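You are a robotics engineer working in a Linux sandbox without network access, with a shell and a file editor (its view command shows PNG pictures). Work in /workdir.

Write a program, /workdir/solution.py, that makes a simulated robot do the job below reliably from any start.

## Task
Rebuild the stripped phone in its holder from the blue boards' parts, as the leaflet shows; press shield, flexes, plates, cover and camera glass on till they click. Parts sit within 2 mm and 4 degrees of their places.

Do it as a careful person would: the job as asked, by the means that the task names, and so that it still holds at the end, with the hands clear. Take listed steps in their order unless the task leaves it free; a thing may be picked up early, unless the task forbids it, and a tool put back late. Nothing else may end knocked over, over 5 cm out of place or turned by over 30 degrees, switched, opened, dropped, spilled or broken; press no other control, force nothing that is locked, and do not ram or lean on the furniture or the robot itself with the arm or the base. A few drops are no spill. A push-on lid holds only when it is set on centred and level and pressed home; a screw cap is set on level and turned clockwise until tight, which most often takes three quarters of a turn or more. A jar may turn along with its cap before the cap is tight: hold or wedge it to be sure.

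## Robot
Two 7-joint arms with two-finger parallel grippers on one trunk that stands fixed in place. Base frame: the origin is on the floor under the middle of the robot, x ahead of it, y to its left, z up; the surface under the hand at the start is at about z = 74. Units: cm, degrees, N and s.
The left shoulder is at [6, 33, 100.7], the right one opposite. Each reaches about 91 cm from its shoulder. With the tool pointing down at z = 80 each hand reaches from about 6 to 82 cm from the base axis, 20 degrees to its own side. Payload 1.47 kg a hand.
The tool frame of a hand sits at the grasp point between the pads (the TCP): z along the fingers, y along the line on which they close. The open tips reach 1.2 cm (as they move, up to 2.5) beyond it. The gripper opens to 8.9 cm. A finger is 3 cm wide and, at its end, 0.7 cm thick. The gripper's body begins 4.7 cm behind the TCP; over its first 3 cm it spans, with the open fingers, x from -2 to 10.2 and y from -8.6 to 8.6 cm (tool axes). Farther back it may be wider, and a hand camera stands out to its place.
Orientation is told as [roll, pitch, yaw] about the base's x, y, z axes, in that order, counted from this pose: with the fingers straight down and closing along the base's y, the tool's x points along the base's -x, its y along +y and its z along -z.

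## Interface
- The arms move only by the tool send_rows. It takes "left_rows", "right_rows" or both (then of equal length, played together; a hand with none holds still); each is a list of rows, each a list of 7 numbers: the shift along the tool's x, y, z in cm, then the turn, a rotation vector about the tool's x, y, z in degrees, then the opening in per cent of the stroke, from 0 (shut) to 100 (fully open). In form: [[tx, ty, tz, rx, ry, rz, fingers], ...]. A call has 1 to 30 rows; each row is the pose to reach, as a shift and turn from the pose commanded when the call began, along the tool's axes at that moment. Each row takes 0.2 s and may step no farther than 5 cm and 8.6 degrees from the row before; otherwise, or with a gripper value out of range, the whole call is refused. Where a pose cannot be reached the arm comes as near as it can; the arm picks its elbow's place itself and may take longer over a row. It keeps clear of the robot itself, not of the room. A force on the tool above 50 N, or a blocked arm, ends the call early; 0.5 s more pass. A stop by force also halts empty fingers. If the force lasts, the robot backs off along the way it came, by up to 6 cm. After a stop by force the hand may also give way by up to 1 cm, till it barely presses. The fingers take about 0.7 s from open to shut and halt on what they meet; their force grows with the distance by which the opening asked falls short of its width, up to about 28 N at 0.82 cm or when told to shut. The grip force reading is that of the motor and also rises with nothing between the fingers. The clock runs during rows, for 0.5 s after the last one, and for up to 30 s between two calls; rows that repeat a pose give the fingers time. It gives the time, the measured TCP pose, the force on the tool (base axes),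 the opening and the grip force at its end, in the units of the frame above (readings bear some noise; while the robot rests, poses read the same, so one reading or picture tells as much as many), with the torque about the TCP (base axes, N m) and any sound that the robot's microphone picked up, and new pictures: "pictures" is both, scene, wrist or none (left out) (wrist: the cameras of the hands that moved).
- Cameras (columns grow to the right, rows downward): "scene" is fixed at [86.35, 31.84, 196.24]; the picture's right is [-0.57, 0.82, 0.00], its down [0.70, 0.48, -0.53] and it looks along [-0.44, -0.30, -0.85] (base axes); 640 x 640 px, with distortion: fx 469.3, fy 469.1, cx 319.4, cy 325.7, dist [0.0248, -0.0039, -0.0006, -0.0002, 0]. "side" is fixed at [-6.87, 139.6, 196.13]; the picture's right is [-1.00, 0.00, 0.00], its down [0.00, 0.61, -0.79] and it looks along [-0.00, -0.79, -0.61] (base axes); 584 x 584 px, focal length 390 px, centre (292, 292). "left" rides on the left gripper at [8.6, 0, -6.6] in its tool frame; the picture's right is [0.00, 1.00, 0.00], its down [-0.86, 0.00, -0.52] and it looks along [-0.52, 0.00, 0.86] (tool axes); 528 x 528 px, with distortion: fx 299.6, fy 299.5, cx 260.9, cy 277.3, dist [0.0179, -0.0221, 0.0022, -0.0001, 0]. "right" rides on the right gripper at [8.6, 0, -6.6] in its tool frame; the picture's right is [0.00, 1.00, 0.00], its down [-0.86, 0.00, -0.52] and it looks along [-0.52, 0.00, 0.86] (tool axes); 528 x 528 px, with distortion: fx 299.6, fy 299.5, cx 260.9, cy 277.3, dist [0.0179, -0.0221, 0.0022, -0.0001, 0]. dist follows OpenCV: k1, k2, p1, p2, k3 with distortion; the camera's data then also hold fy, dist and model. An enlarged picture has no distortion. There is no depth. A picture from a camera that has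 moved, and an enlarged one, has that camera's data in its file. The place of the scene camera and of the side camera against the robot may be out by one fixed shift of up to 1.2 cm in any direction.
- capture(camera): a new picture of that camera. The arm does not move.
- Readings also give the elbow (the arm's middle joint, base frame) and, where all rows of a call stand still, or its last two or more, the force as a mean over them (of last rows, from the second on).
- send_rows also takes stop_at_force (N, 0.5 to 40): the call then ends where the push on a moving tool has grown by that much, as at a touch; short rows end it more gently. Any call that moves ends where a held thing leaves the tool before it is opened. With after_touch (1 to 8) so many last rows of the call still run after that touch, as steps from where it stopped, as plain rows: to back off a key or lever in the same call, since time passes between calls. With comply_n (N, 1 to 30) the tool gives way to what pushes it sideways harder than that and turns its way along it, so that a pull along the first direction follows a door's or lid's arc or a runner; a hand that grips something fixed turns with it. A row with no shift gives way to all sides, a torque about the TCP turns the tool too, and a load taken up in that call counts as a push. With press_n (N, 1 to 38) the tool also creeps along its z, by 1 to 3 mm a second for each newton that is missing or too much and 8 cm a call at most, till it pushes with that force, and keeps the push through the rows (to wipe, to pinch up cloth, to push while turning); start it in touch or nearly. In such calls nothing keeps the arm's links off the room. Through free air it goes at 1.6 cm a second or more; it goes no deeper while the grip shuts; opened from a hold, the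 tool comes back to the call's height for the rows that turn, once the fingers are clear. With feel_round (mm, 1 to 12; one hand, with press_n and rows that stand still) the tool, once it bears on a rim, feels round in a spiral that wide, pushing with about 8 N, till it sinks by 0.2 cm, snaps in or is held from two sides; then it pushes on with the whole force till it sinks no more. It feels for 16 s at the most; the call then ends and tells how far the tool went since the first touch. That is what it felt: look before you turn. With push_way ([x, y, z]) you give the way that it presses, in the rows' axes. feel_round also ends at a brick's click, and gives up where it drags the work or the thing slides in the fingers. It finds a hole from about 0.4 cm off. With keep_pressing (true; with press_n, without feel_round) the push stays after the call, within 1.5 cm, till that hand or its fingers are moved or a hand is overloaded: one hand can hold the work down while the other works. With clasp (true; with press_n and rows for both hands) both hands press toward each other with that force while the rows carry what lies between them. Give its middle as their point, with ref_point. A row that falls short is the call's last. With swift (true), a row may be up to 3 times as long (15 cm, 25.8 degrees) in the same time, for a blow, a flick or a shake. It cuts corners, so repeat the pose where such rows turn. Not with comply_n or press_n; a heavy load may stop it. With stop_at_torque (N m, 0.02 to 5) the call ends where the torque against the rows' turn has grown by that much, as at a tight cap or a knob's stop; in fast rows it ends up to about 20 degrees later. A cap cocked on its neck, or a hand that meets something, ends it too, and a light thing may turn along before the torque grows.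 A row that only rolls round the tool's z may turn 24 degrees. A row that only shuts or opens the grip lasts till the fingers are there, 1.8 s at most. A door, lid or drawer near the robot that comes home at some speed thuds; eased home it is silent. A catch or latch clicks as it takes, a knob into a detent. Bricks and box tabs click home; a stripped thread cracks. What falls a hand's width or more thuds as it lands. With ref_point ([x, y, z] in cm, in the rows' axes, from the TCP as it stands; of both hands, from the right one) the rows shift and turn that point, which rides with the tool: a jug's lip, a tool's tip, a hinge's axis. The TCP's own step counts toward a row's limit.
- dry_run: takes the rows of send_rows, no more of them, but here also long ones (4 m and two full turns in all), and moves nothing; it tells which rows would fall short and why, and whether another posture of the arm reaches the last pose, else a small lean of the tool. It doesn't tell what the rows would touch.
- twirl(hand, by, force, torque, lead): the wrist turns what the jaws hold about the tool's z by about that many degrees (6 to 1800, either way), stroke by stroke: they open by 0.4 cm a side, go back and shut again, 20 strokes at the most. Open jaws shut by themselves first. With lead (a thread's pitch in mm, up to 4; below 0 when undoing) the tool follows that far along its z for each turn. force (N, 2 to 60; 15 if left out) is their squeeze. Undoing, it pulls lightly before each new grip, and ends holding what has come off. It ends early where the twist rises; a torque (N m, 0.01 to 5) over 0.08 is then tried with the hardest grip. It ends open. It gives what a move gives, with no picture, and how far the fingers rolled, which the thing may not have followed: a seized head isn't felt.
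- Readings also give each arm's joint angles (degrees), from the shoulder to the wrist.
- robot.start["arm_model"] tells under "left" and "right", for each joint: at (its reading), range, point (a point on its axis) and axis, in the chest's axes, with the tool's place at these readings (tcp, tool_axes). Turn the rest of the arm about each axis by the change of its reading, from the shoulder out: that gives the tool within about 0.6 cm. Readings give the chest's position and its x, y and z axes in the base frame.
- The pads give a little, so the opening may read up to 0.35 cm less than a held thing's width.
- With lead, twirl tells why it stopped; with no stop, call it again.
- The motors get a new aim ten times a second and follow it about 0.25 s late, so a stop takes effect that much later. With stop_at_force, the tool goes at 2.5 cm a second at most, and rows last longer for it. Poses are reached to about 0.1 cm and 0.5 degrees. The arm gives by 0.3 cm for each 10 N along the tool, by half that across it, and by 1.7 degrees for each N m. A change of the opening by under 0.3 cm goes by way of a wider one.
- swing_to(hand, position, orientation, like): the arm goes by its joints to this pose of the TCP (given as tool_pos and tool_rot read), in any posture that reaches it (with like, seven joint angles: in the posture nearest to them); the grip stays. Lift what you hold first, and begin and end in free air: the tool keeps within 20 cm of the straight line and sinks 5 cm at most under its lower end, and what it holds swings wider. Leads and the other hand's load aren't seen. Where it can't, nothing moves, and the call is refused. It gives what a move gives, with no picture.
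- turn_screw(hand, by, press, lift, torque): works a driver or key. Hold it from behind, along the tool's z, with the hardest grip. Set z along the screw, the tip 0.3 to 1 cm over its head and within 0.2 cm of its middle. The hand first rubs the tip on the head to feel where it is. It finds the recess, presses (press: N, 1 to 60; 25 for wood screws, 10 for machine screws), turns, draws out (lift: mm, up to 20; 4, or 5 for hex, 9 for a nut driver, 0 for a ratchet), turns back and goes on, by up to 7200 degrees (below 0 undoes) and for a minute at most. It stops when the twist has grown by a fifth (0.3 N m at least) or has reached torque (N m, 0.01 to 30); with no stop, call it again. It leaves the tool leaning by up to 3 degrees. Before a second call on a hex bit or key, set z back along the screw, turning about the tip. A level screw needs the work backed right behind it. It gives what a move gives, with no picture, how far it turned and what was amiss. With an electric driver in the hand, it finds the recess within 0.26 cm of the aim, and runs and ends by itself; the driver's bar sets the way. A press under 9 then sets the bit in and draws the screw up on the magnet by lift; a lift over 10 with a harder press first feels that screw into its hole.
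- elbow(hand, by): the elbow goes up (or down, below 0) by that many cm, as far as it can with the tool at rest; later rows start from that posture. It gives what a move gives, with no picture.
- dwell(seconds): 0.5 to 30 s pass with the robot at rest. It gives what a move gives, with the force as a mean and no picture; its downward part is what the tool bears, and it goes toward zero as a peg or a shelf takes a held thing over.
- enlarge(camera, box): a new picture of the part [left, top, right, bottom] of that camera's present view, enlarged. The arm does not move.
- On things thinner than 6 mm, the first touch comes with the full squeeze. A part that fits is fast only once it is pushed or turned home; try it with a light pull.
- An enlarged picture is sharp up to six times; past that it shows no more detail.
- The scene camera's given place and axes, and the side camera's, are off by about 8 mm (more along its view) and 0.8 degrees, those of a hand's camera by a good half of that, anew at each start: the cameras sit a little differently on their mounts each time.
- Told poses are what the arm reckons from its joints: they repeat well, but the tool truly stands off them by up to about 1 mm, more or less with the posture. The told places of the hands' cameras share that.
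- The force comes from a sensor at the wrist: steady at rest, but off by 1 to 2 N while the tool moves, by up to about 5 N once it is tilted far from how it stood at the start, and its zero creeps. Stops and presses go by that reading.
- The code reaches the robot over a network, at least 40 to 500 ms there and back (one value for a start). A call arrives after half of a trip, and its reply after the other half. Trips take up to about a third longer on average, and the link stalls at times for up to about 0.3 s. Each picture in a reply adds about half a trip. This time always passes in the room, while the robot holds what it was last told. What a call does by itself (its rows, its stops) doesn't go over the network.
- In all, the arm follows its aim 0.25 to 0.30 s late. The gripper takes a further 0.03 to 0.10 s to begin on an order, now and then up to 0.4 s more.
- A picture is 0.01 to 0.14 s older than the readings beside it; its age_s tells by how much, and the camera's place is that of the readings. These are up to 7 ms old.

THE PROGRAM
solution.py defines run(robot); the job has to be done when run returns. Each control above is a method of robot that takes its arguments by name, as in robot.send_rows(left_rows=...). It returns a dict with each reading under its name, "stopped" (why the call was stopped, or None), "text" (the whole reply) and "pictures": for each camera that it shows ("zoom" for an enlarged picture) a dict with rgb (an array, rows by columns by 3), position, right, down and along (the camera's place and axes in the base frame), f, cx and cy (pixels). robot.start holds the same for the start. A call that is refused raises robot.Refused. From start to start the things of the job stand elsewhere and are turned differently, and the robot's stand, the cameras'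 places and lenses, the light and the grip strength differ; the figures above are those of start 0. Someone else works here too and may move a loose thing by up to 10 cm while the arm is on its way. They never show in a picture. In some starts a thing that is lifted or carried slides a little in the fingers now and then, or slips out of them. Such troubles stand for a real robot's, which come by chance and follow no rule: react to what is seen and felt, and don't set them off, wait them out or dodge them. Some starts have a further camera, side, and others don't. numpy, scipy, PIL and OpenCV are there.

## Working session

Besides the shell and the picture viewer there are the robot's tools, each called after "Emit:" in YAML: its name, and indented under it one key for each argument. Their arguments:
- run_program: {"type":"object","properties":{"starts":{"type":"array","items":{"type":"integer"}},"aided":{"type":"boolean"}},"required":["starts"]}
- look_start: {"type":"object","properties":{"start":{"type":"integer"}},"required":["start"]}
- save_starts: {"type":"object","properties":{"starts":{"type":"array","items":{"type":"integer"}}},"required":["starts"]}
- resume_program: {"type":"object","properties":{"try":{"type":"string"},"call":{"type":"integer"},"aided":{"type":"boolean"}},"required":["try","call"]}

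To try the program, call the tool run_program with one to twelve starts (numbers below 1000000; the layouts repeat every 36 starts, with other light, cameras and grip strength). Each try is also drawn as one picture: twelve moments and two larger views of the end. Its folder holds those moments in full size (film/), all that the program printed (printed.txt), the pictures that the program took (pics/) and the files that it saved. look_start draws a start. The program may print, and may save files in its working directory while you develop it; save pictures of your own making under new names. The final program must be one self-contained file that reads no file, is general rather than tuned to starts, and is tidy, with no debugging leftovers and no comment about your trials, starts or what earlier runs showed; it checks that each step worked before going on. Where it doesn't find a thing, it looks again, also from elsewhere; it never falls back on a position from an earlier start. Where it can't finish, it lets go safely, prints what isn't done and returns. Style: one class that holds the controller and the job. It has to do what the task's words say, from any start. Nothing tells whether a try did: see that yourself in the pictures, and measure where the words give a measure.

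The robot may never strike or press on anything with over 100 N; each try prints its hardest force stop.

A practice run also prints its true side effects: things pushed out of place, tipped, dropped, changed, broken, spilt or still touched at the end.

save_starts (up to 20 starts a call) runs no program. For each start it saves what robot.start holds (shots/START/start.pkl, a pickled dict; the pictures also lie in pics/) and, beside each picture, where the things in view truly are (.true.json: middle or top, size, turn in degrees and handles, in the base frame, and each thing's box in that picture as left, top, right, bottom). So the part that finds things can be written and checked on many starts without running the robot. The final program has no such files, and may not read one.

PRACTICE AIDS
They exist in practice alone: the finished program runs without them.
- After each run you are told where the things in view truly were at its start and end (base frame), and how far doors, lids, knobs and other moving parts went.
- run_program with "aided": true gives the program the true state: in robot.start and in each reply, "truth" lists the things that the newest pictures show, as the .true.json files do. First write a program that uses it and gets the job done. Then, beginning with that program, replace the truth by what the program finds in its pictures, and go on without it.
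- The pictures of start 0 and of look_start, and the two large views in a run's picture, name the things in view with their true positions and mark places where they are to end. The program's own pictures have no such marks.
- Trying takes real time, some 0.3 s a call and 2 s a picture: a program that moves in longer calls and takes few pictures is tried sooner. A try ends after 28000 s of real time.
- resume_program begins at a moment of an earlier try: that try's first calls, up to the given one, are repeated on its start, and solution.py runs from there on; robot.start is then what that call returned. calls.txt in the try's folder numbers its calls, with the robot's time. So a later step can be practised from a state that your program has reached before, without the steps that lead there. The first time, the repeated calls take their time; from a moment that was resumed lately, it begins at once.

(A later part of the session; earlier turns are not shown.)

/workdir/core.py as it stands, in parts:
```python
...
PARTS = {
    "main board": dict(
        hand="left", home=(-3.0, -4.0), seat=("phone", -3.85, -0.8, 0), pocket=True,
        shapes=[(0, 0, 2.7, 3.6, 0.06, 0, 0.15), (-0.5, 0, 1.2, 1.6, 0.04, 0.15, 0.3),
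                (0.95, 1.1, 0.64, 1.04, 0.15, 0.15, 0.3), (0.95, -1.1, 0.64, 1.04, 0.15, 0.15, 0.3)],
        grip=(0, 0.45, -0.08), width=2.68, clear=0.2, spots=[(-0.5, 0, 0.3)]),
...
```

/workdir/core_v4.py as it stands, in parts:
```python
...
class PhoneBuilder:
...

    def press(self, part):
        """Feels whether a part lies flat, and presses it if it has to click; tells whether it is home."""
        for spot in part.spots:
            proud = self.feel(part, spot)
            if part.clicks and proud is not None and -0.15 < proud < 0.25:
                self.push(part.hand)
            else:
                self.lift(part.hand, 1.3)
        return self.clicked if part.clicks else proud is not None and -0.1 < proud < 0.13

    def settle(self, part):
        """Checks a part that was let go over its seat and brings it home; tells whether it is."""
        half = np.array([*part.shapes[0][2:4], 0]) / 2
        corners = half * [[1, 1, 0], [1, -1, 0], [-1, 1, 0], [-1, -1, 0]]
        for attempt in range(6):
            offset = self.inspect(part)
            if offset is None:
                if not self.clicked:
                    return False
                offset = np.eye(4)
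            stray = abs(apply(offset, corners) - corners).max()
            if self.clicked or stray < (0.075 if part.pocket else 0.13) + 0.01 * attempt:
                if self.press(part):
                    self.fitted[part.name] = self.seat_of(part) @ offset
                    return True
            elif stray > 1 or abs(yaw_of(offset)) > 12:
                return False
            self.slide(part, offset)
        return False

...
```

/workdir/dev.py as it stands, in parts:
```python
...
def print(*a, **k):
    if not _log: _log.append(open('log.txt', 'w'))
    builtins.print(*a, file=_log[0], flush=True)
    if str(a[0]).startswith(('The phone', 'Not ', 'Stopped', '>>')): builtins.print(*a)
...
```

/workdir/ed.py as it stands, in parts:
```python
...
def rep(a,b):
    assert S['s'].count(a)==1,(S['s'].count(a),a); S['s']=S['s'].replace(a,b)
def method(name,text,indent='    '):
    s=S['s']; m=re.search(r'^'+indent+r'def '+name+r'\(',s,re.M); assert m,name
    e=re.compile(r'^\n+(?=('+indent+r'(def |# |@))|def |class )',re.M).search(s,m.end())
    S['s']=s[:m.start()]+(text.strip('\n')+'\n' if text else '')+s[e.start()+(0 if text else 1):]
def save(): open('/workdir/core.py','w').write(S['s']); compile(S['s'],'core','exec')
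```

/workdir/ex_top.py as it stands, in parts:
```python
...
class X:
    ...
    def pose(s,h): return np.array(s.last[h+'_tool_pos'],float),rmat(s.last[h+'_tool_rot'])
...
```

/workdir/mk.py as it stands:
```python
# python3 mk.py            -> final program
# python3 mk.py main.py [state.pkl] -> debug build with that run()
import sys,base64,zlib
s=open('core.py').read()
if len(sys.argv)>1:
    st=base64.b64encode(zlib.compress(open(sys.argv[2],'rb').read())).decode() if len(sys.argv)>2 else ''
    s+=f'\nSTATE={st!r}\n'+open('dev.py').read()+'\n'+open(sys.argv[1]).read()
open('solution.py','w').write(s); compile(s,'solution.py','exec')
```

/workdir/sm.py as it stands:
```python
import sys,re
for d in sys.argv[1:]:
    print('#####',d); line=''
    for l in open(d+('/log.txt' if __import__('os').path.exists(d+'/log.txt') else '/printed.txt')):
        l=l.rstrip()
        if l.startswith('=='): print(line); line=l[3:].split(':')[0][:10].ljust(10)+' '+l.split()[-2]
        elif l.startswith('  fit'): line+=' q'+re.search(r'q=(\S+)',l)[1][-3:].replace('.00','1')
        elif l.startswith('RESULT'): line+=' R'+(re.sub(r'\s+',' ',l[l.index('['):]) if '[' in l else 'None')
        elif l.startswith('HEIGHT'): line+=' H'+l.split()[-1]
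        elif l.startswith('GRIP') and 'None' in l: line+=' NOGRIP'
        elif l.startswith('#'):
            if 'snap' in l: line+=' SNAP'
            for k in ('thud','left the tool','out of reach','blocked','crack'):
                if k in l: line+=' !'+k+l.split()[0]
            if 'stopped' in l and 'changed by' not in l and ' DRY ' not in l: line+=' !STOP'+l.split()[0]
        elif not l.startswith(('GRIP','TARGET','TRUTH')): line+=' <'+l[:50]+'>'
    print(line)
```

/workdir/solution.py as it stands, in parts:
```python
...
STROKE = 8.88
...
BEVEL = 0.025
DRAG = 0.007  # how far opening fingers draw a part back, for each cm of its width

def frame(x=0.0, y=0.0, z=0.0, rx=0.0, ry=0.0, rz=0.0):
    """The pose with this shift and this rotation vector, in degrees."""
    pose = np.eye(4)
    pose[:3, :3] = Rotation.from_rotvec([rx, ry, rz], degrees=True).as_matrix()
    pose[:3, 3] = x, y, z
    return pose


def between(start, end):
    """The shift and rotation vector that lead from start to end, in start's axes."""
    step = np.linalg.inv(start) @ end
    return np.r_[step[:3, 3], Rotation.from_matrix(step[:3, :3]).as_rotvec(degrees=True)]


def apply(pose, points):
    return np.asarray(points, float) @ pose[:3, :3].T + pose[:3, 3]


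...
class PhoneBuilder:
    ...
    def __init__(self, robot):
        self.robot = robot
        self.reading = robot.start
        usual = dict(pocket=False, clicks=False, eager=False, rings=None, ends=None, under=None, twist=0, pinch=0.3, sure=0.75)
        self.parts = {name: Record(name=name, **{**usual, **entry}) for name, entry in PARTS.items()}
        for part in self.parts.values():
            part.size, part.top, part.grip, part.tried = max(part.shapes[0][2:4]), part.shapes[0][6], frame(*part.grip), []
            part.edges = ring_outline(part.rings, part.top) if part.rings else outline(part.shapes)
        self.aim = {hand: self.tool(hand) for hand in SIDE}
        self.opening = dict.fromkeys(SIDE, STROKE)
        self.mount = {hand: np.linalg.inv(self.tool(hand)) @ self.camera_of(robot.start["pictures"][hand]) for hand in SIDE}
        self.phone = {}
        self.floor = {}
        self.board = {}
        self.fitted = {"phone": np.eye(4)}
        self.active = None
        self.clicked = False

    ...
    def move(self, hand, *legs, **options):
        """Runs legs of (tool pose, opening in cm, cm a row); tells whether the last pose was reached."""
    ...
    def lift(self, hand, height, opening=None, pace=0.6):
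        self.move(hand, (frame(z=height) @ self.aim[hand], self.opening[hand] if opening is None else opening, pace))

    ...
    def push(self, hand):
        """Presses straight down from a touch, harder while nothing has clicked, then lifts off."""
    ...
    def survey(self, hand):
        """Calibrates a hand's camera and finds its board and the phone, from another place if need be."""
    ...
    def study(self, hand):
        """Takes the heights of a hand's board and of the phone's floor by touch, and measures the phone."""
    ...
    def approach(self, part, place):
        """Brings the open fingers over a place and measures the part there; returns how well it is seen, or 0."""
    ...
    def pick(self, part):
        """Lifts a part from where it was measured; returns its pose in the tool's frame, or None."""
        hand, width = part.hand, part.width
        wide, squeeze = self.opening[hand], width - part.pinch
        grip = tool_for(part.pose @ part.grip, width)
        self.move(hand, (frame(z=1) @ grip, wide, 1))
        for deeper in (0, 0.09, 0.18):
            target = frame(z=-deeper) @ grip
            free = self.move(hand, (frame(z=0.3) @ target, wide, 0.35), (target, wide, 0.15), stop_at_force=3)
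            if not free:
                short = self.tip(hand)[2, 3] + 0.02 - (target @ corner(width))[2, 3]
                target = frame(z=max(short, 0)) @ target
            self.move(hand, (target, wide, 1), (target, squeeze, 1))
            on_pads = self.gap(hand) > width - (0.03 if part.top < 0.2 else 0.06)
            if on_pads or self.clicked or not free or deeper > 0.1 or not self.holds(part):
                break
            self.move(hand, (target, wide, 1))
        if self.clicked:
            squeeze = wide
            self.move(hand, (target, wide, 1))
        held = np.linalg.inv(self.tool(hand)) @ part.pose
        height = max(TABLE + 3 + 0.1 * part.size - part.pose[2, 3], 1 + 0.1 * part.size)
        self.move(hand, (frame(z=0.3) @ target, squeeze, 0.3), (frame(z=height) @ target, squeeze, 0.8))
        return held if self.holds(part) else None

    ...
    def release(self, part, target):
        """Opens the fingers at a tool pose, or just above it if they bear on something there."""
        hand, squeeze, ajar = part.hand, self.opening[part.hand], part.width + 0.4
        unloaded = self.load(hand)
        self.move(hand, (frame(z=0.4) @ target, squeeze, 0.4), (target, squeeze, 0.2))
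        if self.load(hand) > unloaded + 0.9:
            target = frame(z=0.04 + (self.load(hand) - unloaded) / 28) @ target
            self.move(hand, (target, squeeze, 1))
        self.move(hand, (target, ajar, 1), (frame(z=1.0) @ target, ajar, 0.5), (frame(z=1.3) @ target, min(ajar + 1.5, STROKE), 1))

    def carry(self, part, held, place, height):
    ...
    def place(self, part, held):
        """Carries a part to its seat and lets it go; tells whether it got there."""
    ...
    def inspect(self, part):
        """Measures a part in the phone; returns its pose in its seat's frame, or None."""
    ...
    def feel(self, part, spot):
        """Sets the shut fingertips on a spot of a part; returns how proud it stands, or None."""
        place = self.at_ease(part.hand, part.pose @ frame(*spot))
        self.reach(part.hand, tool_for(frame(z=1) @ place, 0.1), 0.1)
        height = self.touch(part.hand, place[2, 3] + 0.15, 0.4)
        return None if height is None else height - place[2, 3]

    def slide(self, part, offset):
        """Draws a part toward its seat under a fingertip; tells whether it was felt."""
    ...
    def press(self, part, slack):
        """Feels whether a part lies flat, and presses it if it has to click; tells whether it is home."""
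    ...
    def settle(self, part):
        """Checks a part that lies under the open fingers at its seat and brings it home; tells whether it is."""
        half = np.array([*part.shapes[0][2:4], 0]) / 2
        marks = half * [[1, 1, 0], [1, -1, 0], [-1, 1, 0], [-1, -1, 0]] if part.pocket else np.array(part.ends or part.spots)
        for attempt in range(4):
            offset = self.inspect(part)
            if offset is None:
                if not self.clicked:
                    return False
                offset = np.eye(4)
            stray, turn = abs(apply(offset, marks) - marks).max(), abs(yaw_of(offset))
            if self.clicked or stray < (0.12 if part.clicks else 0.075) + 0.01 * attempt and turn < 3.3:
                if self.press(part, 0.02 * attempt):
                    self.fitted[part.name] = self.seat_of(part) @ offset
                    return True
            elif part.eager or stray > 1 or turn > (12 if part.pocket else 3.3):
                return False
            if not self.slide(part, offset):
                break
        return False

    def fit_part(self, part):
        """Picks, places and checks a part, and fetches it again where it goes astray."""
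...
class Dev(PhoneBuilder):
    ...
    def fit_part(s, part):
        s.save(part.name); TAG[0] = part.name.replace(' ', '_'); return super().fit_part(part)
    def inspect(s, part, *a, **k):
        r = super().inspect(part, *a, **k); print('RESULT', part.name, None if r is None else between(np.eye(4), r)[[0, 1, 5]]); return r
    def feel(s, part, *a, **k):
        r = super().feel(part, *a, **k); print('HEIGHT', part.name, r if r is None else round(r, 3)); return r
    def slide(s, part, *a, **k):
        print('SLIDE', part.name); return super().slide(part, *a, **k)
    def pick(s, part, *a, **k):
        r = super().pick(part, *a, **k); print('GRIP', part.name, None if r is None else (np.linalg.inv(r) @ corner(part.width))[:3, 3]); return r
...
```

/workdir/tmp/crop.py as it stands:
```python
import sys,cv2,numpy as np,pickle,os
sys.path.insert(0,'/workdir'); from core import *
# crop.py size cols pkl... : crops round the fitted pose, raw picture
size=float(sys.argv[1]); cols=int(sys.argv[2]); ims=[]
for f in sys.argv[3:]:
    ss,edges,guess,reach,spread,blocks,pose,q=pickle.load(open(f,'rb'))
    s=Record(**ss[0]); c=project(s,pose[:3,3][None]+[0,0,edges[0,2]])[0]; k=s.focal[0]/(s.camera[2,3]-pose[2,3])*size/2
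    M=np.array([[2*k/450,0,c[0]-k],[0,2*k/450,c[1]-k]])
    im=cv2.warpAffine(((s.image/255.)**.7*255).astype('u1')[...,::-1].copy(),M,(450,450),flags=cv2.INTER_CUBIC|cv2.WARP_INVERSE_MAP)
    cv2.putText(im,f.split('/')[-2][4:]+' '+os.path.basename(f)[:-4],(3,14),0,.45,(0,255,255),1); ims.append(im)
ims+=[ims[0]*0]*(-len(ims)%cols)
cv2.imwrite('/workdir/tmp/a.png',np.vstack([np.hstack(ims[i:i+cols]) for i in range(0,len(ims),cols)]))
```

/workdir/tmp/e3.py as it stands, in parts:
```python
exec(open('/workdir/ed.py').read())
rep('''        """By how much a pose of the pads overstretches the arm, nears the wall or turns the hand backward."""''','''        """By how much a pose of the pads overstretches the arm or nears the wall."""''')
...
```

```bash
cd /workdir; cat > tmp/hs.py <<'E'
import re,glob,sys,numpy as np
sys.path.insert(0,'/workdir'); import core
np.set_printoptions(suppress=True,precision=3,linewidth=200)
D={}
for f in sorted(sum([glob.glob(f'/workdir/runs/{p}_*/log.txt') for p in sys.argv[1].split(',')],[])):
    t=open(f).read(); hist={'left':[],'right':[]}
    for blk in re.split(r'^== ',t,flags=re.M)[1:]:
        name=blk.split(':')[0]
        if name not in core.PARTS or not core.PARTS[name].get('pocket'): continue
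        H=re.findall(r'^HEIGHT .* (\S+)$',blk,flags=re.M); R=re.findall(r'RESULT .*?\[(.*?)\]',blk)
        if not H or H[-1]=='None' or not R: continue
        h=float(H[-1]); hh=hist[core.PARTS[name]['hand']]
        b=(sum(hh)+0.02*0.7)/(len(hh)+0.7)
        D.setdefault(name,[]).append((h,h-b,*[float(x) for x in R[-1].split()],f.split('/')[-2].replace('_start','/')))
        hh.append(h)
for n,v in D.items():
    a=np.array([x[:5] for x in v]); mad=lambda x:1.48*np.median(abs(x-np.median(x,0)),0)
    print(n.ljust(15),'H %.3f±%.3f res %.3f±%.3f'%(np.median(a[:,0]),mad(a[:,0]),np.median(a[:,1]),mad(a[:,1])),'uv',np.median(a[:,2:4],0),mad(a[:,2:4]),
      ' '.join(f'{x[5]}:{x[0]:.2f}/{x[1]:.2f}({x[2]:+.2f},{x[3]:+.2f})' for x in v if x[1]>0.05))
E
python3 tmp/hs.py 024,025,028,030; for s in 028_start72 028_start65; do ls runs/$s/*main_camera.pkl | tail -1;  ls runs/$s/*ear_speaker.pkl | tail -1; done
```

```text
main board      H 0.025±0.024 res 0.004±0.024 uv [0.013 0.005] [0.017 0.016] 024/37:0.09/0.07(+0.02,+0.01) 028/64:0.21/0.20(+0.03,-0.02) 028/65:0.09/0.07(-0.01,+0.01) 030/77:0.07/0.05(+0.00,-0.00)
dock board      H 0.004±0.027 res -0.016±0.027 uv [0.    0.003] [0.022 0.013] 
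front camera    H 0.038±0.019 res 0.017±0.017 uv [ 0.009 -0.005] [0.019 0.013] 
ear speaker     H 0.054±0.024 res 0.022±0.014 uv [-0.001 -0.009] [0.022 0.021] 
wide camera     H 0.038±0.021 res 0.004±0.014 uv [0.014 0.002] [0.015 0.016] 
main camera     H 0.047±0.025 res 0.014±0.017 uv [0.013 0.026] [0.022 0.021] 028/72:0.12/0.11(-0.02,-0.05) 030/89:0.15/0.11(+0.00,-0.06)
coin motor      H 0.033±0.019 res 0.016±0.020 uv [0.01 0.  ] [0.034 0.021] 
headphone jack  H 0.013±0.018 res -0.003±0.013 uv [-0.006  0.005] [0.016 0.028] 
speaker box     H 0.009±0.021 res -0.010±0.023 uv [0.    0.005] [0.027 0.022] 
battery         H 0.001±0.016 res -0.011±0.012 uv [0.03  0.028] [0.021 0.033] 
runs/028_start72/f040_main_camera.pkl
runs/028_start72/f028_ear_speaker.pkl
runs/028_start65/f040_main_camera.pkl
runs/028_start65/f030_ear_speaker.pkl
```

```bash
cd /workdir; python3 tmp/crop.py 5 3 runs/028_start72/f040_main_camera.pkl runs/028_start65/f040_main_camera.pkl $(ls runs/028_start64/*main_board.pkl | tail -1); python3 sm.py runs/028_start64 | sed -n 3p | cut -c1-900
```

```text
main board 39 q.97 q.98 q.50 q.56 q.71 q.74 q.50 q.38 q.48 R[ 0.018 -0.305 -0.808] <SLIDE main board> H0.506 q.31 q.75 q.74 q.46 q.51 q.46 R[ 0.113 0.166 -0.957] <SLIDE main board> H0.463 q.90 q.94 R[ 0.098 -0.059 -1.224] <SLIDE main board> H0.29 q.96 q1 R[-0.01 -0.043 0.103] H0.25 <SLIDE main board> H0.239 q.84 H0.239 q.99 !left the tool#106 !STOP#106 NOGRIP q.95 H-0.018 q.91 q.47 q.80 q.98 q.53 q.56 q.51 R[-0.119 0.363 0.124] <SLIDE main board> H0.349 q.96 q.87 R[ 0.034 -0.057 0.057] H0.21 <SLIDE main board> H0.21 q.37 q.76 q.99 q.50 q.51 q.49 R[-0.077 0.178 0.249] <SLIDE main board> H0.38 q.96 q.88 R[ 0.034 -0.052 0.024] H0.22 <SLIDE main board> H0.225 q.88 H0.208 q.95 !left the tool#172 !STOP#172 NOGRIP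 q.98 H-0.002 q.98 q.47 q.75 q1 q.51 q.52 q.43 R[-0.138 0.351 0.11 ] <SLIDE main board> H0.35 q.95 q.87 R[ 0.035 -0.055 0.033] H0.242 <SLIDE main board> H0.232 q.95 q1 R[-0.018 0.009 0
```

View /workdir/tmp/a.png

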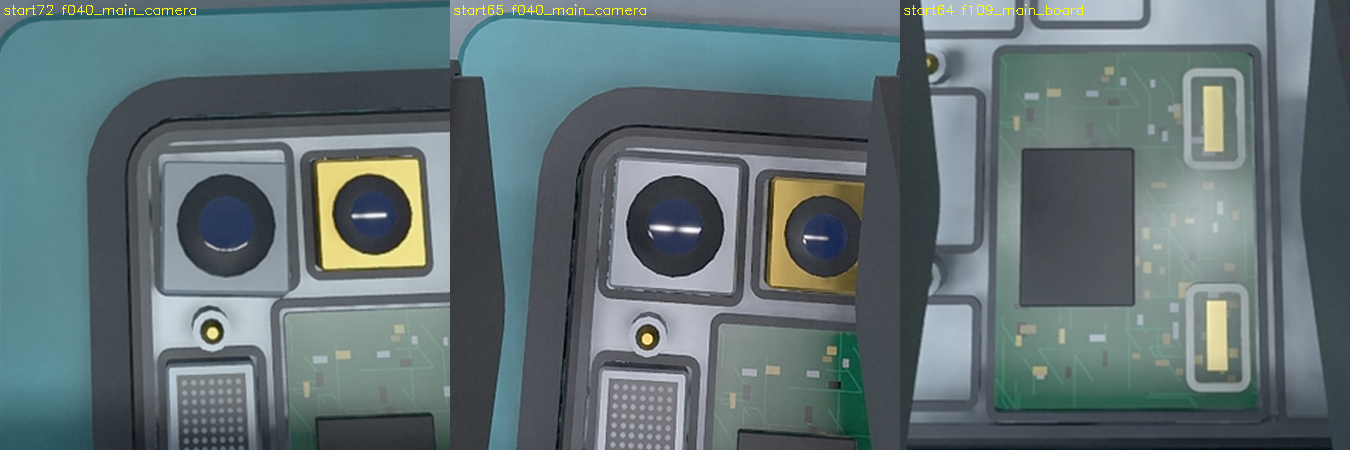

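```bash
cd /workdir; cat ed.py
python3 - <<'E'
exec(open('/workdir/ed.py').read())
rep("""            self.move(hand, (target, wide, 1), (target, squeeze, 1))
            on_pads""","""            self.move(hand, (target, wide, 1), (target, width + 0.1, 1), (target, squeeze, 1))
            on_pads""")
rep("""hand, squeeze, ajar = part.hand, self.opening[part.hand], part.width + 0.4""","""hand, squeeze, ajar = part.hand, self.opening[part.hand], part.width + AJAR""")
rep("""        self.move(hand, (target, ajar, 1), (frame(z=1.0) @ target, ajar, 0.5), (frame(z=1.3) @ target, min(ajar + 1.5, STROKE), 1))
""","""        above = frame(z=1.3) @ target
        self.move(hand, (target, ajar, 1), (target, ajar, 1), (above, ajar, 0.45), (above, min(ajar + 1.8, STROKE), 1))
""")
rep("DRAG = 0.007","AJAR = 0.14\nDRAG = 0.007")
method('slide','''    def slide(self, part, offset, wedge):
        """Draws a part toward its seat under a fingertip; tells whether it was felt.

        wedge: if the way is across the phone, the fingers' slant bears on the part's rear edge instead.
        """
        hand = part.hand
        spot = np.array(max(part.ends or part.spots, key=lambda point: np.linalg.norm(apply(offset, point) - point)))
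        way = spot - apply(offset, spot)
        if wedge and abs(way[1]) > abs(way[0]):
            breadth = next(shape[3] for shape in part.shapes if shape[6] == spot[2])
            spot = spot - [0, np.sign(way[1]) * (breadth / 2 + 0.1), 0]
        felt = self.feel(part, spot) is not None
        if felt:
            down = frame(z=-0.1) @ self.aim[hand]
            way = part.pose[:3, :3] @ way * (1 + (0.08 if part.pocket else 0.02) / np.linalg.norm(way))
            self.move(hand, (down, 0.1, 1), (down, 0.1, 1), *[(frame(*way) @ down, 0.1, 0.1)] * 3)
        self.lift(hand, 1.3)
        self.lift(hand, 0, opening=STROKE)
        return felt
''')
method('press','''    def press(self, part):
        """Feels whether a part lies flat, and presses it if it has to click; tells whether it is home."""
        slack = 0.01 * part.checks
        for spot in part.spots:
            proud = self.feel(part, spot)
            if part.clicks and proud is not None and -0.15 < proud < 0.25 + 2 * slack:
                self.push(part.hand)
            else:
                self.lift(part.hand, 1.3)
        if part.clicks or proud is None:
            return part.clicks and self.clicked
        flat = -0.12 - slack < proud < 0.095 + slack
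        if flat and part.pocket:
            self.floor[part.hand] += np.clip((proud - 0.025) / 2, -0.04, 0.04)
        return flat
''')
rep("if self.press(part, 0.02 * attempt):","if self.press(part):")
rep("""            if not self.slide(part, offset):
                break""","""            part.checks += 1
            if not self.slide(part, offset, part.pocket and attempt % 2 == 0):
                break""")
rep("""            part.size, part.top, part.grip, part.tried = max(part.shapes[0][2:4]), part.shapes[0][6], frame(*part.grip), []
""","""            part.size, part.top, part.grip = max(part.shapes[0][2:4]), part.shapes[0][6], frame(*part.grip)
            part.tried, part.checks = [], 0
""")
save()
E
cat > m6.py <<'E'
def run(robot):
    global AJAR
    b=Dev(robot); h='left'; TAG[0]='x'; QUIET[0]=True
    b.survey(h); b.active=h; b.study(h); b.board['right']=frame(0,-100,74.5)
    for p in b.parts.values():
        if p.hand!=h: p.pose=p.pedestal=frame(0,-100,75)
    b.fit_part(b.parts['main board'])
    part=b.parts['main camera']; seat=part.seat
    V=[((0,-0.48,0.33),0.66,0.4,0),((0,-0.48,0.33),0.66,0.14,0),((0,0,0.36),0.8,0.14,0),((0,-0.48,0.38),0.63,0.14,0),((0,-0.48,0.33),0.66,0.14,-0.17),((0,-0.48,0.33),0.66,0.14,0.17)]
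    for k,vi in enumerate([0,1,2,3,4,1,2,3,0,4,1,2,3,5,0,1,2,3,4]):
        g,part.clear,AJAR,dv=V[vi]; part.grip=frame(*g)
        if not b.approach(part,part.pose): print('XC unseen'); break
        held=b.pick(part)
        if held is None: print('XC',vi,'lost'); continue
        part.seat=(seat[0],seat[1],seat[2]+dv,0); ok=b.place(part,held); part.seat=seat
        if not ok: print('XC',vi,'lost2'); continue
        out=[]
        for a in range(4):
            o=b.inspect(part)
            if o is None: out.append('None'); break
            e=between(np.eye(4),o)[[0,1,5]]
            H=b.feel(part,part.spots[0]); b.lift(h,1.3)
            out.append(f'({e[0]:+.2f},{e[1]:+.2f},{e[2]:+.0f})h{-9 if H is None else H:+.2f}')
            if H is not None and H<0.095 and abs(e[:2]).max()<0.07:
                b.floor[h]+=np.clip((H-0.025)/3,-.04,.04); break
            b.slide(part,o,a%2==0)
        print('XC',vi,*out)
    print('>> done'); raise SystemError('harness only')
E
python3 mk.py m6.py
```

```text
# tiny edit helper: rep(old,new), method(name,text)
import re
S={'s':open('/workdir/core.py').read()}
def rep(a,b):
    assert S['s'].count(a)==1,(S['s'].count(a),a); S['s']=S['s'].replace(a,b)
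def method(name,text,indent='    '):
    s=S['s']; m=re.search(r'^'+indent+r'def '+name+r'\(',s,re.M); assert m,name
    e=re.compile(r'^\n+(?=('+indent+r'(def |# |@))|def |class )',re.M).search(s,m.end())
    S['s']=s[:m.start()]+(text.strip('\n')+'\n' if text else '')+s[e.start()+(0 if text else 1):]
def save(): open('/workdir/core.py','w').write(S['s']); compile(S['s'],'core','exec')
```

Emit:
run_program:
  starts: [77,89,72,23,110,12,28,34]

```text
start 77: the program crashed; ended at 518 s after 499 calls; force stops 0; side effects: none; picture: runs/032_start77/film.png
truly, at the start (base frame, cm): green main board middle [61.0, 29.2, 75.5], turned -84.0 degrees; blue dock board middle [47.4, -10.6, 75.5], turned -89.0 degrees; ear speaker middle [53.4, 29.5, 75.5], turned -84.0 degrees; front camera middle [53.9, 25.4, 75.6], turned -84.0 degrees; main camera middle [54.4, 21.2, 75.7], turned -84.0 degrees; wide camera middle [58.3, 21.6, 75.7], turned -84.0 degrees; speaker box middle [47.5, -16.0, 75.6], turned -89.0 degrees; coin motor middle [47.6, -20.4, 75.5], turned -89.0 degrees; headphone jack middle [47.7, -24.4, 75.6], turned -89.0 degrees; slim battery middle [53.5, -11.9, 75.5], turned -89.0 degrees; charging coil middle [52.9, -22.1, 75.4], turned -89.0 degrees; chip shield middle [62.5, 23.3, 75.3], turned -84.0 degrees; long flex middle [59.2, -13.0, 75.2], turned -89.0 degrees; battery flex middle [58.0, -22.6, 75.2], turned -89.0 degrees; board cover plate middle [68.1, 29.2, 75.4], turned -84.0 degrees; dock cover plate middle [69.7, 23.5, 75.4], turned -84.0 degrees
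truly, at the end (base frame, cm): green main board middle [68.7, 12.3, 75.8], turned -90.0 degrees; blue dock board middle [47.4, -10.6, 75.5], turned -89.0 degrees; ear speaker middle [53.4, 29.5, 75.5], turned -84.0 degrees; front camera middle [53.9, 25.4, 75.6], turned -84.0 degrees; main camera middle [71.5, 14.2, 76.0], turned -90.0 degrees; wide camera middle [58.3, 21.6, 75.7], turned -84.0 degrees; speaker box middle [47.5, -16.0, 75.6], turned -89.0 degrees; coin motor middle [47.6, -20.4, 75.5], turned -89.0 degrees; headphone jack middle [47.7, -24.4, 75.6], turned -89.0 degrees; slim battery middle [53.5, -11.9, 75.5], turned -89.0 degrees; charging coil middle [52.9, -22.1, 75.4], turned -89.0 degrees; chip shield middle [62.5, 23.3, 75.3], turned -84.0 degrees; long flex middle [59.2, -13.0, 75.2], turned -89.0 degrees; battery flex middle [58.0, -22.6, 75.2], turned -89.0 degrees; board cover plate middle [68.1, 29.2, 75.4], turned -84.0 degrees; dock cover plate middle [69.7, 23.5, 75.4], turned -84.0 degrees
>> done
Traceback (most recent call last):
  File "solution.py", line 1190, in run
    print('>> done'); raise SystemError('harness only')
                      ^^^^^^^^^^^^^^^^^^^^^^^^^^^^^^^^^
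SystemError: harness only

start 89: the program crashed; ended at 583 s after 465 calls; force stops 0; side effects: none; picture: runs/032_start89/film.png
truly, at the start (base frame, cm): green main board middle [68.3, 26.0, 75.5], turned -88.0 degrees; blue dock board middle [57.0, -20.5, 75.5], turned -69.0 degrees; ear speaker middle [60.8, 26.9, 75.5], turned -88.0 degrees; front camera middle [60.9, 22.7, 75.6], turned -88.0 degrees; main camera middle [61.0, 18.5, 75.7], turned -88.0 degrees; wide camera middle [64.9, 18.7, 75.7], turned -88.0 degrees; speaker box middle [58.9, -25.5, 75.6], turned -69.0 degrees; coin motor middle [60.5, -29.6, 75.5], turned -69.0 degrees; headphone jack middle [61.9, -33.4, 75.6], turned -69.0 degrees; slim battery middle [63.1, -19.6, 75.5], turned -69.0 degrees; charging coil middle [66.1, -29.4, 75.4], turned -69.0 degrees; chip shield middle [69.3, 20.0, 75.3], turned -88.0 degrees; long flex middle [68.8, -18.7, 75.2], turned -69.0 degrees; battery flex middle [71.0, -28.2, 75.2], turned -69.0 degrees; board cover plate middle [75.3, 25.4, 75.4], turned -88.0 degrees; dock cover plate middle [76.5, 19.6, 75.4], turned -88.0 degrees
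truly, at the end (base frame, cm): green main board middle [73.7, 7.4, 75.8], turned -91.0 degrees; blue dock board middle [57.0, -20.5, 75.5], turned -69.0 degrees; ear speaker middle [60.8, 26.9, 75.5], turned -88.0 degrees; front camera middle [60.9, 22.7, 75.6], turned -88.0 degrees; main camera middle [76.5, 9.3, 76.0], turned -90.0 degrees; wide camera middle [64.9, 18.7, 75.7], turned -88.0 degrees; speaker box middle [58.9, -25.5, 75.6], turned -69.0 degrees; coin motor middle [60.5, -29.6, 75.5], turned -69.0 degrees; headphone jack middle [61.9, -33.4, 75.6], turned -69.0 degrees; slim battery middle [63.1, -19.6, 75.5], turned -69.0 degrees; charging coil middle [66.1, -29.4, 75.4], turned -69.0 degrees; chip shield middle [69.3, 20.0, 75.3], turned -88.0 degrees; long flex middle [68.8, -18.7, 75.2], turned -69.0 degrees; battery flex middle [71.0, -28.2, 75.2], turned -69.0 degrees; board cover plate middle [75.3, 25.4, 75.4], turned -88.0 degrees; dock cover plate middle [76.5, 19.6, 75.4], turned -88.0 degrees
>> done
Traceback (most recent call last):
  File "solution.py", line 1190, in run
    print('>> done'); raise SystemError('harness only')
                      ^^^^^^^^^^^^^^^^^^^^^^^^^^^^^^^^^
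SystemError: harness only

start 72: the program crashed; ended at 491 s after 450 calls; force stops 0; side effects: none; picture: runs/032_start72/film.png
truly, at the start (base frame, cm): green main board middle [60.7, 19.8, 75.5], turned -83.0 degrees; blue dock board middle [62.3, -21.3, 75.5], turned -78.0 degrees; ear speaker middle [53.1, 20.0, 75.5], turned -83.0 degrees; front camera middle [53.6, 15.9, 75.6], turned -83.0 degrees; main camera middle [54.1, 11.7, 75.7], turned -83.0 degrees; wide camera middle [58.0, 12.2, 75.7], turned -83.0 degrees; speaker box middle [63.4, -26.6, 75.6], turned -78.0 degrees; coin motor middle [64.2, -30.9, 75.5], turned -78.0 degrees; headphone jack middle [65.1, -34.8, 75.6], turned -78.0 degrees; slim battery middle [68.4, -21.4, 75.5], turned -78.0 degrees; charging coil middle [69.8, -31.5, 75.4], turned -78.0 degrees; chip shield middle [62.2, 13.9, 75.3], turned -83.0 degrees; long flex middle [74.2, -21.4, 75.2], turned -78.0 degrees; battery flex middle [74.8, -31.1, 75.2], turned -78.0 degrees; board cover plate middle [67.7, 19.8, 75.4], turned -83.0 degrees; dock cover plate middle [69.4, 14.2, 75.4], turned -83.0 degrees
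truly, at the end (base frame, cm): green main board middle [73.7, 2.4, 75.8], turned -90.0 degrees; blue dock board middle [62.3, -21.3, 75.5], turned -78.0 degrees; ear speaker middle [53.1, 20.0, 75.5], turned -83.0 degrees; front camera middle [53.6, 15.9, 75.6], turned -83.0 degrees; main camera middle [76.5, 4.3, 76.0], turned -90.0 degrees; wide camera middle [58.0, 12.2, 75.7], turned -83.0 degrees; speaker box middle [63.4, -26.6, 75.6], turned -78.0 degrees; coin motor middle [64.2, -30.9, 75.5], turned -78.0 degrees; headphone jack middle [65.1, -34.8, 75.6], turned -78.0 degrees; slim battery middle [68.4, -21.4, 75.5], turned -78.0 degrees; charging coil middle [69.8, -31.5, 75.4], turned -78.0 degrees; chip shield middle [62.2, 13.9, 75.3], turned -83.0 degrees; long flex middle [74.2, -21.4, 75.2], turned -78.0 degrees; battery flex middle [74.8, -31.1, 75.2], turned -78.0 degrees; board cover plate middle [67.7, 19.8, 75.4], turned -83.0 degrees; dock cover plate middle [69.4, 14.2, 75.4], turned -83.0 degrees
>> done
Traceback (most recent call last):
  File "solution.py", line 1190, in run
    print('>> done'); raise SystemError('harness only')
                      ^^^^^^^^^^^^^^^^^^^^^^^^^^^^^^^^^
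SystemError: harness only

start 23: the program crashed; ended at 610 s after 439 calls; force stops 0; side effects: none; picture: runs/032_start23/film.png
truly, at the start (base frame, cm): green main board middle [69.3, 26.9, 75.5], turned -89.0 degrees; blue dock board middle [57.5, -8.9, 75.5], turned -103.0 degrees; ear speaker middle [61.8, 28.0, 75.5], turned -89.0 degrees; front camera middle [61.9, 23.8, 75.6], turned -89.0 degrees; main camera middle [61.9, 19.6, 75.7], turned -89.0 degrees; wide camera middle [65.8, 19.6, 75.7], turned -89.0 degrees; speaker box middle [56.2, -14.1, 75.6], turned -103.0 degrees; coin motor middle [55.2, -18.4, 75.5], turned -103.0 degrees; headphone jack middle [54.3, -22.3, 75.6], turned -103.0 degrees; slim battery middle [63.0, -11.6, 75.5], turned -103.0 degrees; charging coil middle [60.0, -21.4, 75.4], turned -103.0 degrees; chip shield middle [70.2, 20.9, 75.3], turned -89.0 degrees; long flex middle [68.3, -14.1, 75.2], turned -103.0 degrees; battery flex middle [64.7, -23.1, 75.2], turned -103.0 degrees; board cover plate middle [76.3, 26.2, 75.4], turned -89.0 degrees; dock cover plate middle [77.4, 20.4, 75.4], turned -89.0 degrees
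truly, at the end (base frame, cm): green main board middle [73.8, 7.4, 75.8], turned -90.0 degrees; blue dock board middle [57.5, -8.9, 75.5], turned -103.0 degrees; ear speaker middle [61.8, 28.0, 75.5], turned -89.0 degrees; front camera middle [61.9, 23.8, 75.6], turned -89.0 degrees; main camera middle [76.5, 9.3, 76.0], turned -90.0 degrees; wide camera middle [65.8, 19.6, 75.7], turned -89.0 degrees; speaker box middle [56.2, -14.1, 75.6], turned -103.0 degrees; coin motor middle [55.2, -18.4, 75.5], turned -103.0 degrees; headphone jack middle [54.3, -22.3, 75.6], turned -103.0 degrees; slim battery middle [63.0, -11.6, 75.5], turned -103.0 degrees; charging coil middle [60.0, -21.4, 75.4], turned -103.0 degrees; chip shield middle [70.2, 20.9, 75.3], turned -89.0 degrees; long flex middle [68.3, -14.1, 75.2], turned -103.0 degrees; battery flex middle [64.7, -23.1, 75.2], turned -103.0 degrees; board cover plate middle [76.3, 26.2, 75.4], turned -89.0 degrees; dock cover plate middle [77.4, 20.4, 75.4], turned -89.0 degrees
>> done
Traceback (most recent call last):
  File "solution.py", line 1190, in run
    print('>> done'); raise SystemError('harness only')
                      ^^^^^^^^^^^^^^^^^^^^^^^^^^^^^^^^^
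SystemError: harness only

start 110: the program crashed; ended at 769 s after 492 calls; force stops 0; side effects: none; picture: runs/032_start110/film.png
truly, at the start (base frame, cm): green main board middle [64.6, 31.4, 75.5], turned -89.0 degrees; blue dock board middle [59.8, -10.6, 75.5], turned -83.0 degrees; ear speaker middle [57.1, 32.5, 75.5], turned -89.0 degrees; front camera middle [57.1, 28.3, 75.6], turned -89.0 degrees; main camera middle [57.2, 24.1, 75.7], turned -89.0 degrees; wide camera middle [61.1, 24.1, 75.7], turned -89.0 degrees; speaker box middle [60.5, -16.0, 75.6], turned -83.0 degrees; coin motor middle [61.0, -20.4, 75.5], turned -83.0 degrees; headphone jack middle [61.5, -24.3, 75.6], turned -83.0 degrees; slim battery middle [65.9, -11.3, 75.5], turned -83.0 degrees; charging coil middle [66.5, -21.5, 75.4], turned -83.0 degrees; chip shield middle [65.5, 25.4, 75.3], turned -89.0 degrees; long flex middle [71.7, -11.8, 75.2], turned -83.0 degrees; battery flex middle [71.5, -21.5, 75.2], turned -83.0 degrees; board cover plate middle [71.6, 30.7, 75.4], turned -89.0 degrees; dock cover plate middle [72.7, 24.9, 75.4], turned -89.0 degrees
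truly, at the end (base frame, cm): green main board middle [73.7, 12.3, 75.8], turned -90.0 degrees; blue dock board middle [59.8, -10.6, 75.5], turned -83.0 degrees; ear speaker middle [57.1, 32.5, 75.5], turned -89.0 degrees; main camera middle [76.5, 14.2, 76.0], turned -90.0 degrees; wide camera middle [61.1, 24.1, 75.7], turned -89.0 degrees; speaker box middle [60.5, -16.0, 75.6], turned -83.0 degrees; coin motor middle [61.0, -20.4, 75.5], turned -83.0 degrees; headphone jack middle [61.5, -24.3, 75.6], turned -83.0 degrees; slim battery middle [65.9, -11.3, 75.5], turned -83.0 degrees; charging coil middle [66.5, -21.5, 75.4], turned -83.0 degrees; chip shield middle [65.5, 25.4, 75.3], turned -89.0 degrees; long flex middle [71.7, -11.8, 75.2], turned -83.0 degrees; battery flex middle [71.5, -21.5, 75.2], turned -83.0 degrees; board cover plate middle [71.6, 30.7, 75.4], turned -89.0 degrees; dock cover plate middle [72.7, 24.9, 75.4], turned -89.0 degrees; purple back cover middle [80.4, -14.8, 75.8], turned -83.0 degrees
>> done
Traceback (most recent call last):
  File "solution.py", line 1190, in run
    print('>> done'); raise SystemError('harness only')
                      ^^^^^^^^^^^^^^^^^^^^^^^^^^^^^^^^^
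SystemError: harness only

start 12: the program crashed; ended at 531 s after 498 calls; force stops 0; side effects: none; picture: runs/032_start12/film.png
truly, at the start (base frame, cm): green main board middle [61.9, 31.3, 75.5], turned -94.0 degrees; blue dock board middle [59.2, -9.1, 75.5], turned -89.0 degrees; ear speaker middle [54.5, 33.0, 75.5], turned -94.0 degrees; front camera middle [54.2, 28.8, 75.6], turned -94.0 degrees; main camera middle [53.9, 24.6, 75.7], turned -94.0 degrees; wide camera middle [57.8, 24.4, 75.7], turned -94.0 degrees; speaker box middle [59.3, -14.5, 75.6], turned -89.0 degrees; coin motor middle [59.4, -18.9, 75.5], turned -89.0 degrees; headphone jack middle [59.5, -22.9, 75.6], turned -89.0 degrees; slim battery middle [65.2, -10.4, 75.5], turned -89.0 degrees; charging coil middle [64.8, -20.6, 75.4], turned -89.0 degrees; chip shield middle [62.3, 25.3, 75.3], turned -94.0 degrees; long flex middle [70.9, -11.4, 75.2], turned -89.0 degrees; battery flex middle [69.8, -21.0, 75.2], turned -89.0 degrees; board cover plate middle [68.8, 30.0, 75.4], turned -94.0 degrees; dock cover plate middle [69.4, 24.2, 75.4], turned -94.0 degrees
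truly, at the end (base frame, cm): green main board middle [68.7, 12.4, 75.8], turned -90.0 degrees; blue dock board middle [59.2, -9.1, 75.5], turned -89.0 degrees; ear speaker middle [54.5, 33.0, 75.5], turned -94.0 degrees; main camera middle [71.5, 14.3, 76.0], turned -90.0 degrees; wide camera middle [57.8, 24.4, 75.7], turned -94.0 degrees; speaker box middle [59.3, -14.5, 75.6], turned -89.0 degrees; coin motor middle [59.4, -18.9, 75.5], turned -89.0 degrees; headphone jack middle [59.5, -22.9, 75.6], turned -89.0 degrees; slim battery middle [65.2, -10.4, 75.5], turned -89.0 degrees; charging coil middle [64.8, -20.6, 75.4], turned -89.0 degrees; chip shield middle [62.3, 25.3, 75.3], turned -94.0 degrees; long flex middle [70.9, -11.4, 75.2], turned -89.0 degrees; battery flex middle [69.8, -21.0, 75.2], turned -89.0 degrees; board cover plate middle [68.8, 30.0, 75.4], turned -94.0 degrees; dock cover plate middle [69.4, 24.2, 75.4], turned -94.0 degrees; purple back cover middle [79.2, -15.2, 75.8], turned -89.0 degrees
>> done
Traceback (most recent call last):
  File "solution.py", line 1190, in run
    print('>> done'); raise SystemError('harness only')
                      ^^^^^^^^^^^^^^^^^^^^^^^^^^^^^^^^^
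SystemError: harness only

start 28: the program crashed; ended at 450 s after 439 calls; force stops 0; side effects: none; picture: runs/032_start28/film.png
truly, at the start (base frame, cm): green main board middle [71.9, 23.6, 75.5], turned -88.0 degrees; blue dock board middle [56.4, -9.7, 75.5], turned -101.0 degrees; ear speaker middle [64.4, 24.5, 75.5], turned -88.0 degrees; front camera middle [64.5, 20.3, 75.6], turned -88.0 degrees; main camera middle [64.7, 16.1, 75.7], turned -88.0 degrees; wide camera middle [68.6, 16.3, 75.7], turned -88.0 degrees; speaker box middle [55.3, -15.0, 75.6], turned -101.0 degrees; coin motor middle [54.5, -19.3, 75.5], turned -101.0 degrees; headphone jack middle [53.7, -23.3, 75.6], turned -101.0 degrees; slim battery middle [62.0, -12.3, 75.5], turned -101.0 degrees; charging coil middle [59.3, -22.1, 75.4], turned -101.0 degrees; chip shield middle [73.0, 17.6, 75.3], turned -88.0 degrees; long flex middle [67.4, -14.6, 75.2], turned -101.0 degrees; battery flex middle [64.1, -23.7, 75.2], turned -101.0 degrees; board cover plate middle [78.9, 23.1, 75.4], turned -88.0 degrees; dock cover plate middle [80.2, 17.3, 75.4], turned -88.0 degrees
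truly, at the end (base frame, cm): green main board middle [73.7, 7.3, 75.8], turned -90.0 degrees; blue dock board middle [56.4, -9.7, 75.5], turned -101.0 degrees; ear speaker middle [64.4, 24.5, 75.5], turned -88.0 degrees; front camera middle [64.5, 20.3, 75.6], turned -88.0 degrees; main camera middle [76.5, 9.2, 76.0], turned -90.0 degrees; wide camera middle [68.6, 16.3, 75.7], turned -88.0 degrees; speaker box middle [55.3, -15.0, 75.6], turned -101.0 degrees; coin motor middle [54.5, -19.3, 75.5], turned -101.0 degrees; headphone jack middle [53.7, -23.3, 75.6], turned -101.0 degrees; slim battery middle [62.0, -12.3, 75.5], turned -101.0 degrees; charging coil middle [59.3, -22.1, 75.4], turned -101.0 degrees; chip shield middle [73.0, 17.6, 75.3], turned -88.0 degrees; long flex middle [67.4, -14.6, 75.2], turned -101.0 degrees; battery flex middle [64.1, -23.7, 75.2], turned -101.0 degrees; board cover plate middle [78.9, 23.1, 75.4], turned -88.0 degrees; dock cover plate middle [80.2, 17.3, 75.4], turned -88.0 degrees
>> done
Traceback (most recent call last):
  File "solution.py", line 1190, in run
    print('>> done'); raise SystemError('harness only')
                      ^^^^^^^^^^^^^^^^^^^^^^^^^^^^^^^^^
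SystemError: harness only

start 34: the program crashed; ended at 492 s after 474 calls; force stops 0; side effects: none; picture: runs/032_start34/film.png
truly, at the start (base frame, cm): green main board middle [63.3, 20.2, 75.5], turned -83.0 degrees; blue dock board middle [55.6, -19.7, 75.5], turned -88.0 degrees; ear speaker middle [55.7, 20.5, 75.5], turned -83.0 degrees; front camera middle [56.2, 16.3, 75.6], turned -83.0 degrees; main camera middle [56.7, 12.2, 75.7], turned -83.0 degrees; wide camera middle [60.5, 12.6, 75.7], turned -83.0 degrees; speaker box middle [55.8, -25.1, 75.6], turned -88.0 degrees; coin motor middle [56.0, -29.5, 75.5], turned -88.0 degrees; headphone jack middle [56.2, -33.5, 75.6], turned -88.0 degrees; slim battery middle [61.7, -20.8, 75.5], turned -88.0 degrees; charging coil middle [61.4, -31.1, 75.4], turned -88.0 degrees; chip shield middle [64.8, 14.3, 75.3], turned -83.0 degrees; long flex middle [67.4, -21.8, 75.2], turned -88.0 degrees; battery flex middle [66.4, -31.4, 75.2], turned -88.0 degrees; board cover plate middle [70.3, 20.2, 75.4], turned -83.0 degrees; dock cover plate middle [72.0, 14.6, 75.4], turned -83.0 degrees
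truly, at the end (base frame, cm): green main board middle [68.7, 2.3, 75.8], turned -90.0 degrees; blue dock board middle [55.6, -19.7, 75.5], turned -88.0 degrees; ear speaker middle [55.7, 20.5, 75.5], turned -83.0 degrees; front camera middle [56.2, 16.3, 75.6], turned -83.0 degrees; main camera middle [71.5, 4.2, 76.0], turned -90.0 degrees; wide camera middle [60.5, 12.6, 75.7], turned -83.0 degrees; speaker box middle [55.8, -25.1, 75.6], turned -88.0 degrees; coin motor middle [56.0, -29.5, 75.5], turned -88.0 degrees; headphone jack middle [56.2, -33.5, 75.6], turned -88.0 degrees; slim battery middle [61.7, -20.8, 75.5], turned -88.0 degrees; charging coil middle [61.4, -31.1, 75.4], turned -88.0 degrees; chip shield middle [64.8, 14.3, 75.3], turned -83.0 degrees; long flex middle [67.4, -21.8, 75.2], turned -88.0 degrees; battery flex middle [66.4, -31.4, 75.2], turned -88.0 degrees; board cover plate middle [70.3, 20.2, 75.4], turned -83.0 degrees; dock cover plate middle [72.0, 14.6, 75.4], turned -83.0 degrees
>> done
Traceback (most recent call last):
  File "solution.py", line 1190, in run
    print('>> done'); raise SystemError('harness only')
                      ^^^^^^^^^^^^^^^^^^^^^^^^^^^^^^^^^
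SystemError: harness only
```

```bash
cd /workdir; for v in 0 1 2 3 4 5; do echo "variant $v: n=$(cat runs/032_*/log.txt | grep -c "^XC $v") first-time=$(cat runs/032_*/log.txt | grep "^XC $v" | awk 'NF==3' | wc -l)"; grep "^XC $v" runs/032_*/log.txt | awk 'NF>3' | sed 's|runs/032_start||; s|/log.txt:XC . | |'; done; grep -h -E '^XC.*(lost|unseen)' runs/032_*/log.txt
```

```text
variant 0: n=24 first-time=22
12 (+0.00,-0.07,+0)h+0.13 (+0.02,+0.02,-0)h+0.03
72 (-0.01,+0.02,+1)h-9.00 (-0.02,-0.06,+0)h+0.01
variant 1: n=32 first-time=29
12 (-0.00,-0.04,-3)h+0.11 (+0.02,+0.04,-1)h+0.01
12 (-0.00,-0.12,-2)h+0.11 (+0.02,+0.03,-0)h+0.04
34 (+0.03,+0.11,-2)h+0.12 (+0.01,-0.03,-0)h+0.01
variant 2: n=32 first-time=26
110 (-0.01,+0.22,+1)h+0.10 (+0.01,-0.06,+0)h+0.00
34 (-0.06,-0.04,-1)h+0.15 (+0.04,+0.02,-0)h+0.03
77 (-0.02,+0.18,+3)h+0.13 (-0.01,-0.06,+0)h+0.03
77 (-0.08,+0.01,-0)h+0.14 (-0.03,-0.00,-0)h+0.12 (-0.02,-0.01,+3)h+0.03
77 (-0.01,+0.13,+2)h+0.11 (+0.03,-0.04,-0)h+0.02
89 (+0.01,+0.03,-0)h+0.11 (+0.00,-0.06,+0)h+0.05
variant 3: n=32 first-time=31
12 (-0.01,-0.02,-2)h+0.13 (-0.01,+0.02,-0)h+0.02
variant 4: n=24 first-time=0
110 (-0.01,-0.10,-1)h+0.15 (-0.01,+0.01,-1)h+0.01
110 (+0.01,-0.13,-0)h+0.12 (-0.02,-0.06,-0)h+0.12 (-0.02,-0.14,-1)h+0.13 (+0.01,-0.06,-0)h+0.11
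110 (-0.02,-0.11,-1)h+0.10 (+0.02,+0.05,-0)h+0.04
12 (+0.01,-0.11,+0)h+0.12 (-0.01,-0.04,-1)h+0.11 (-0.01,+0.02,+0)h+0.03
12 (-0.00,-0.11,+0)h+0.14 (+0.03,+0.02,+0)h+0.03
12 (-0.02,-0.13,+2)h+0.10 (+0.02,+0.02,+0)h+0.03
23 (+0.01,-0.12,-1)h+0.10 (-0.01,+0.05,+0)h+0.04
23 (-0.02,-0.12,-0)h+0.10 (+0.01,+0.03,-1)h+0.03
23 (-0.03,-0.09,-2)h+0.08 (-0.00,+0.04,-0)h+0.03
28 (+0.01,-0.12,-0)h+0.10 (+0.03,+0.03,-0)h+0.02
28 (+0.00,-0.04,+0)h+0.11 (+0.00,+0.02,-1)h+0.02
28 (-0.02,-0.12,-1)h+0.09 (+0.01,+0.03,+1)h+0.00
34 (-0.01,-0.13,+0)h+0.11 (+0.02,+0.02,+0)h+0.02
34 (+0.02,-0.14,+2)h+0.09 (+0.03,+0.02,-2)h+0.05
34 (+0.01,-0.14,+0)h+0.10 (-0.00,+0.02,-0)h+0.04
72 (+0.01,-0.14,+2)h+0.09 (-0.01,-0.00,+0)h+0.00
72 (+0.01,-0.10,+1)h+0.09 (+0.00,+0.02,+0)h+0.01
72 (-0.02,-0.10,+0)h+0.12 (-0.02,+0.02,-0)h+0.01
77 (+0.03,-0.11,+1)h+0.11 (+0.04,+0.03,+2)h+0.02
77 (+0.01,-0.06,+1)h+0.11 (+0.04,+0.00,-0)h+0.01
77 (+0.01,-0.15,+1)h+0.12 (+0.00,+0.02,+0)h+0.04
89 (-0.02,-0.15,-1)h+0.12 (-0.00,+0.02,+1)h+0.04
89 (+0.03,-0.14,+1)h+0.09 (-0.01,+0.03,+1)h+0.00
89 (+0.00,-0.13,+0)h+0.11 (+0.01,+0.04,-0)h+0.04
variant 5: n=8 first-time=5
110 (+0.01,+0.12,-1)h+0.10 (-0.02,-0.05,-0)h+0.01
34 (+0.04,+0.09,+1)h+0.09 (+0.02,-0.05,+2)h+0.03
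77 (+0.02,+0.14,-1)h+0.13 (+0.01,-0.06,-0)h+0.03
```

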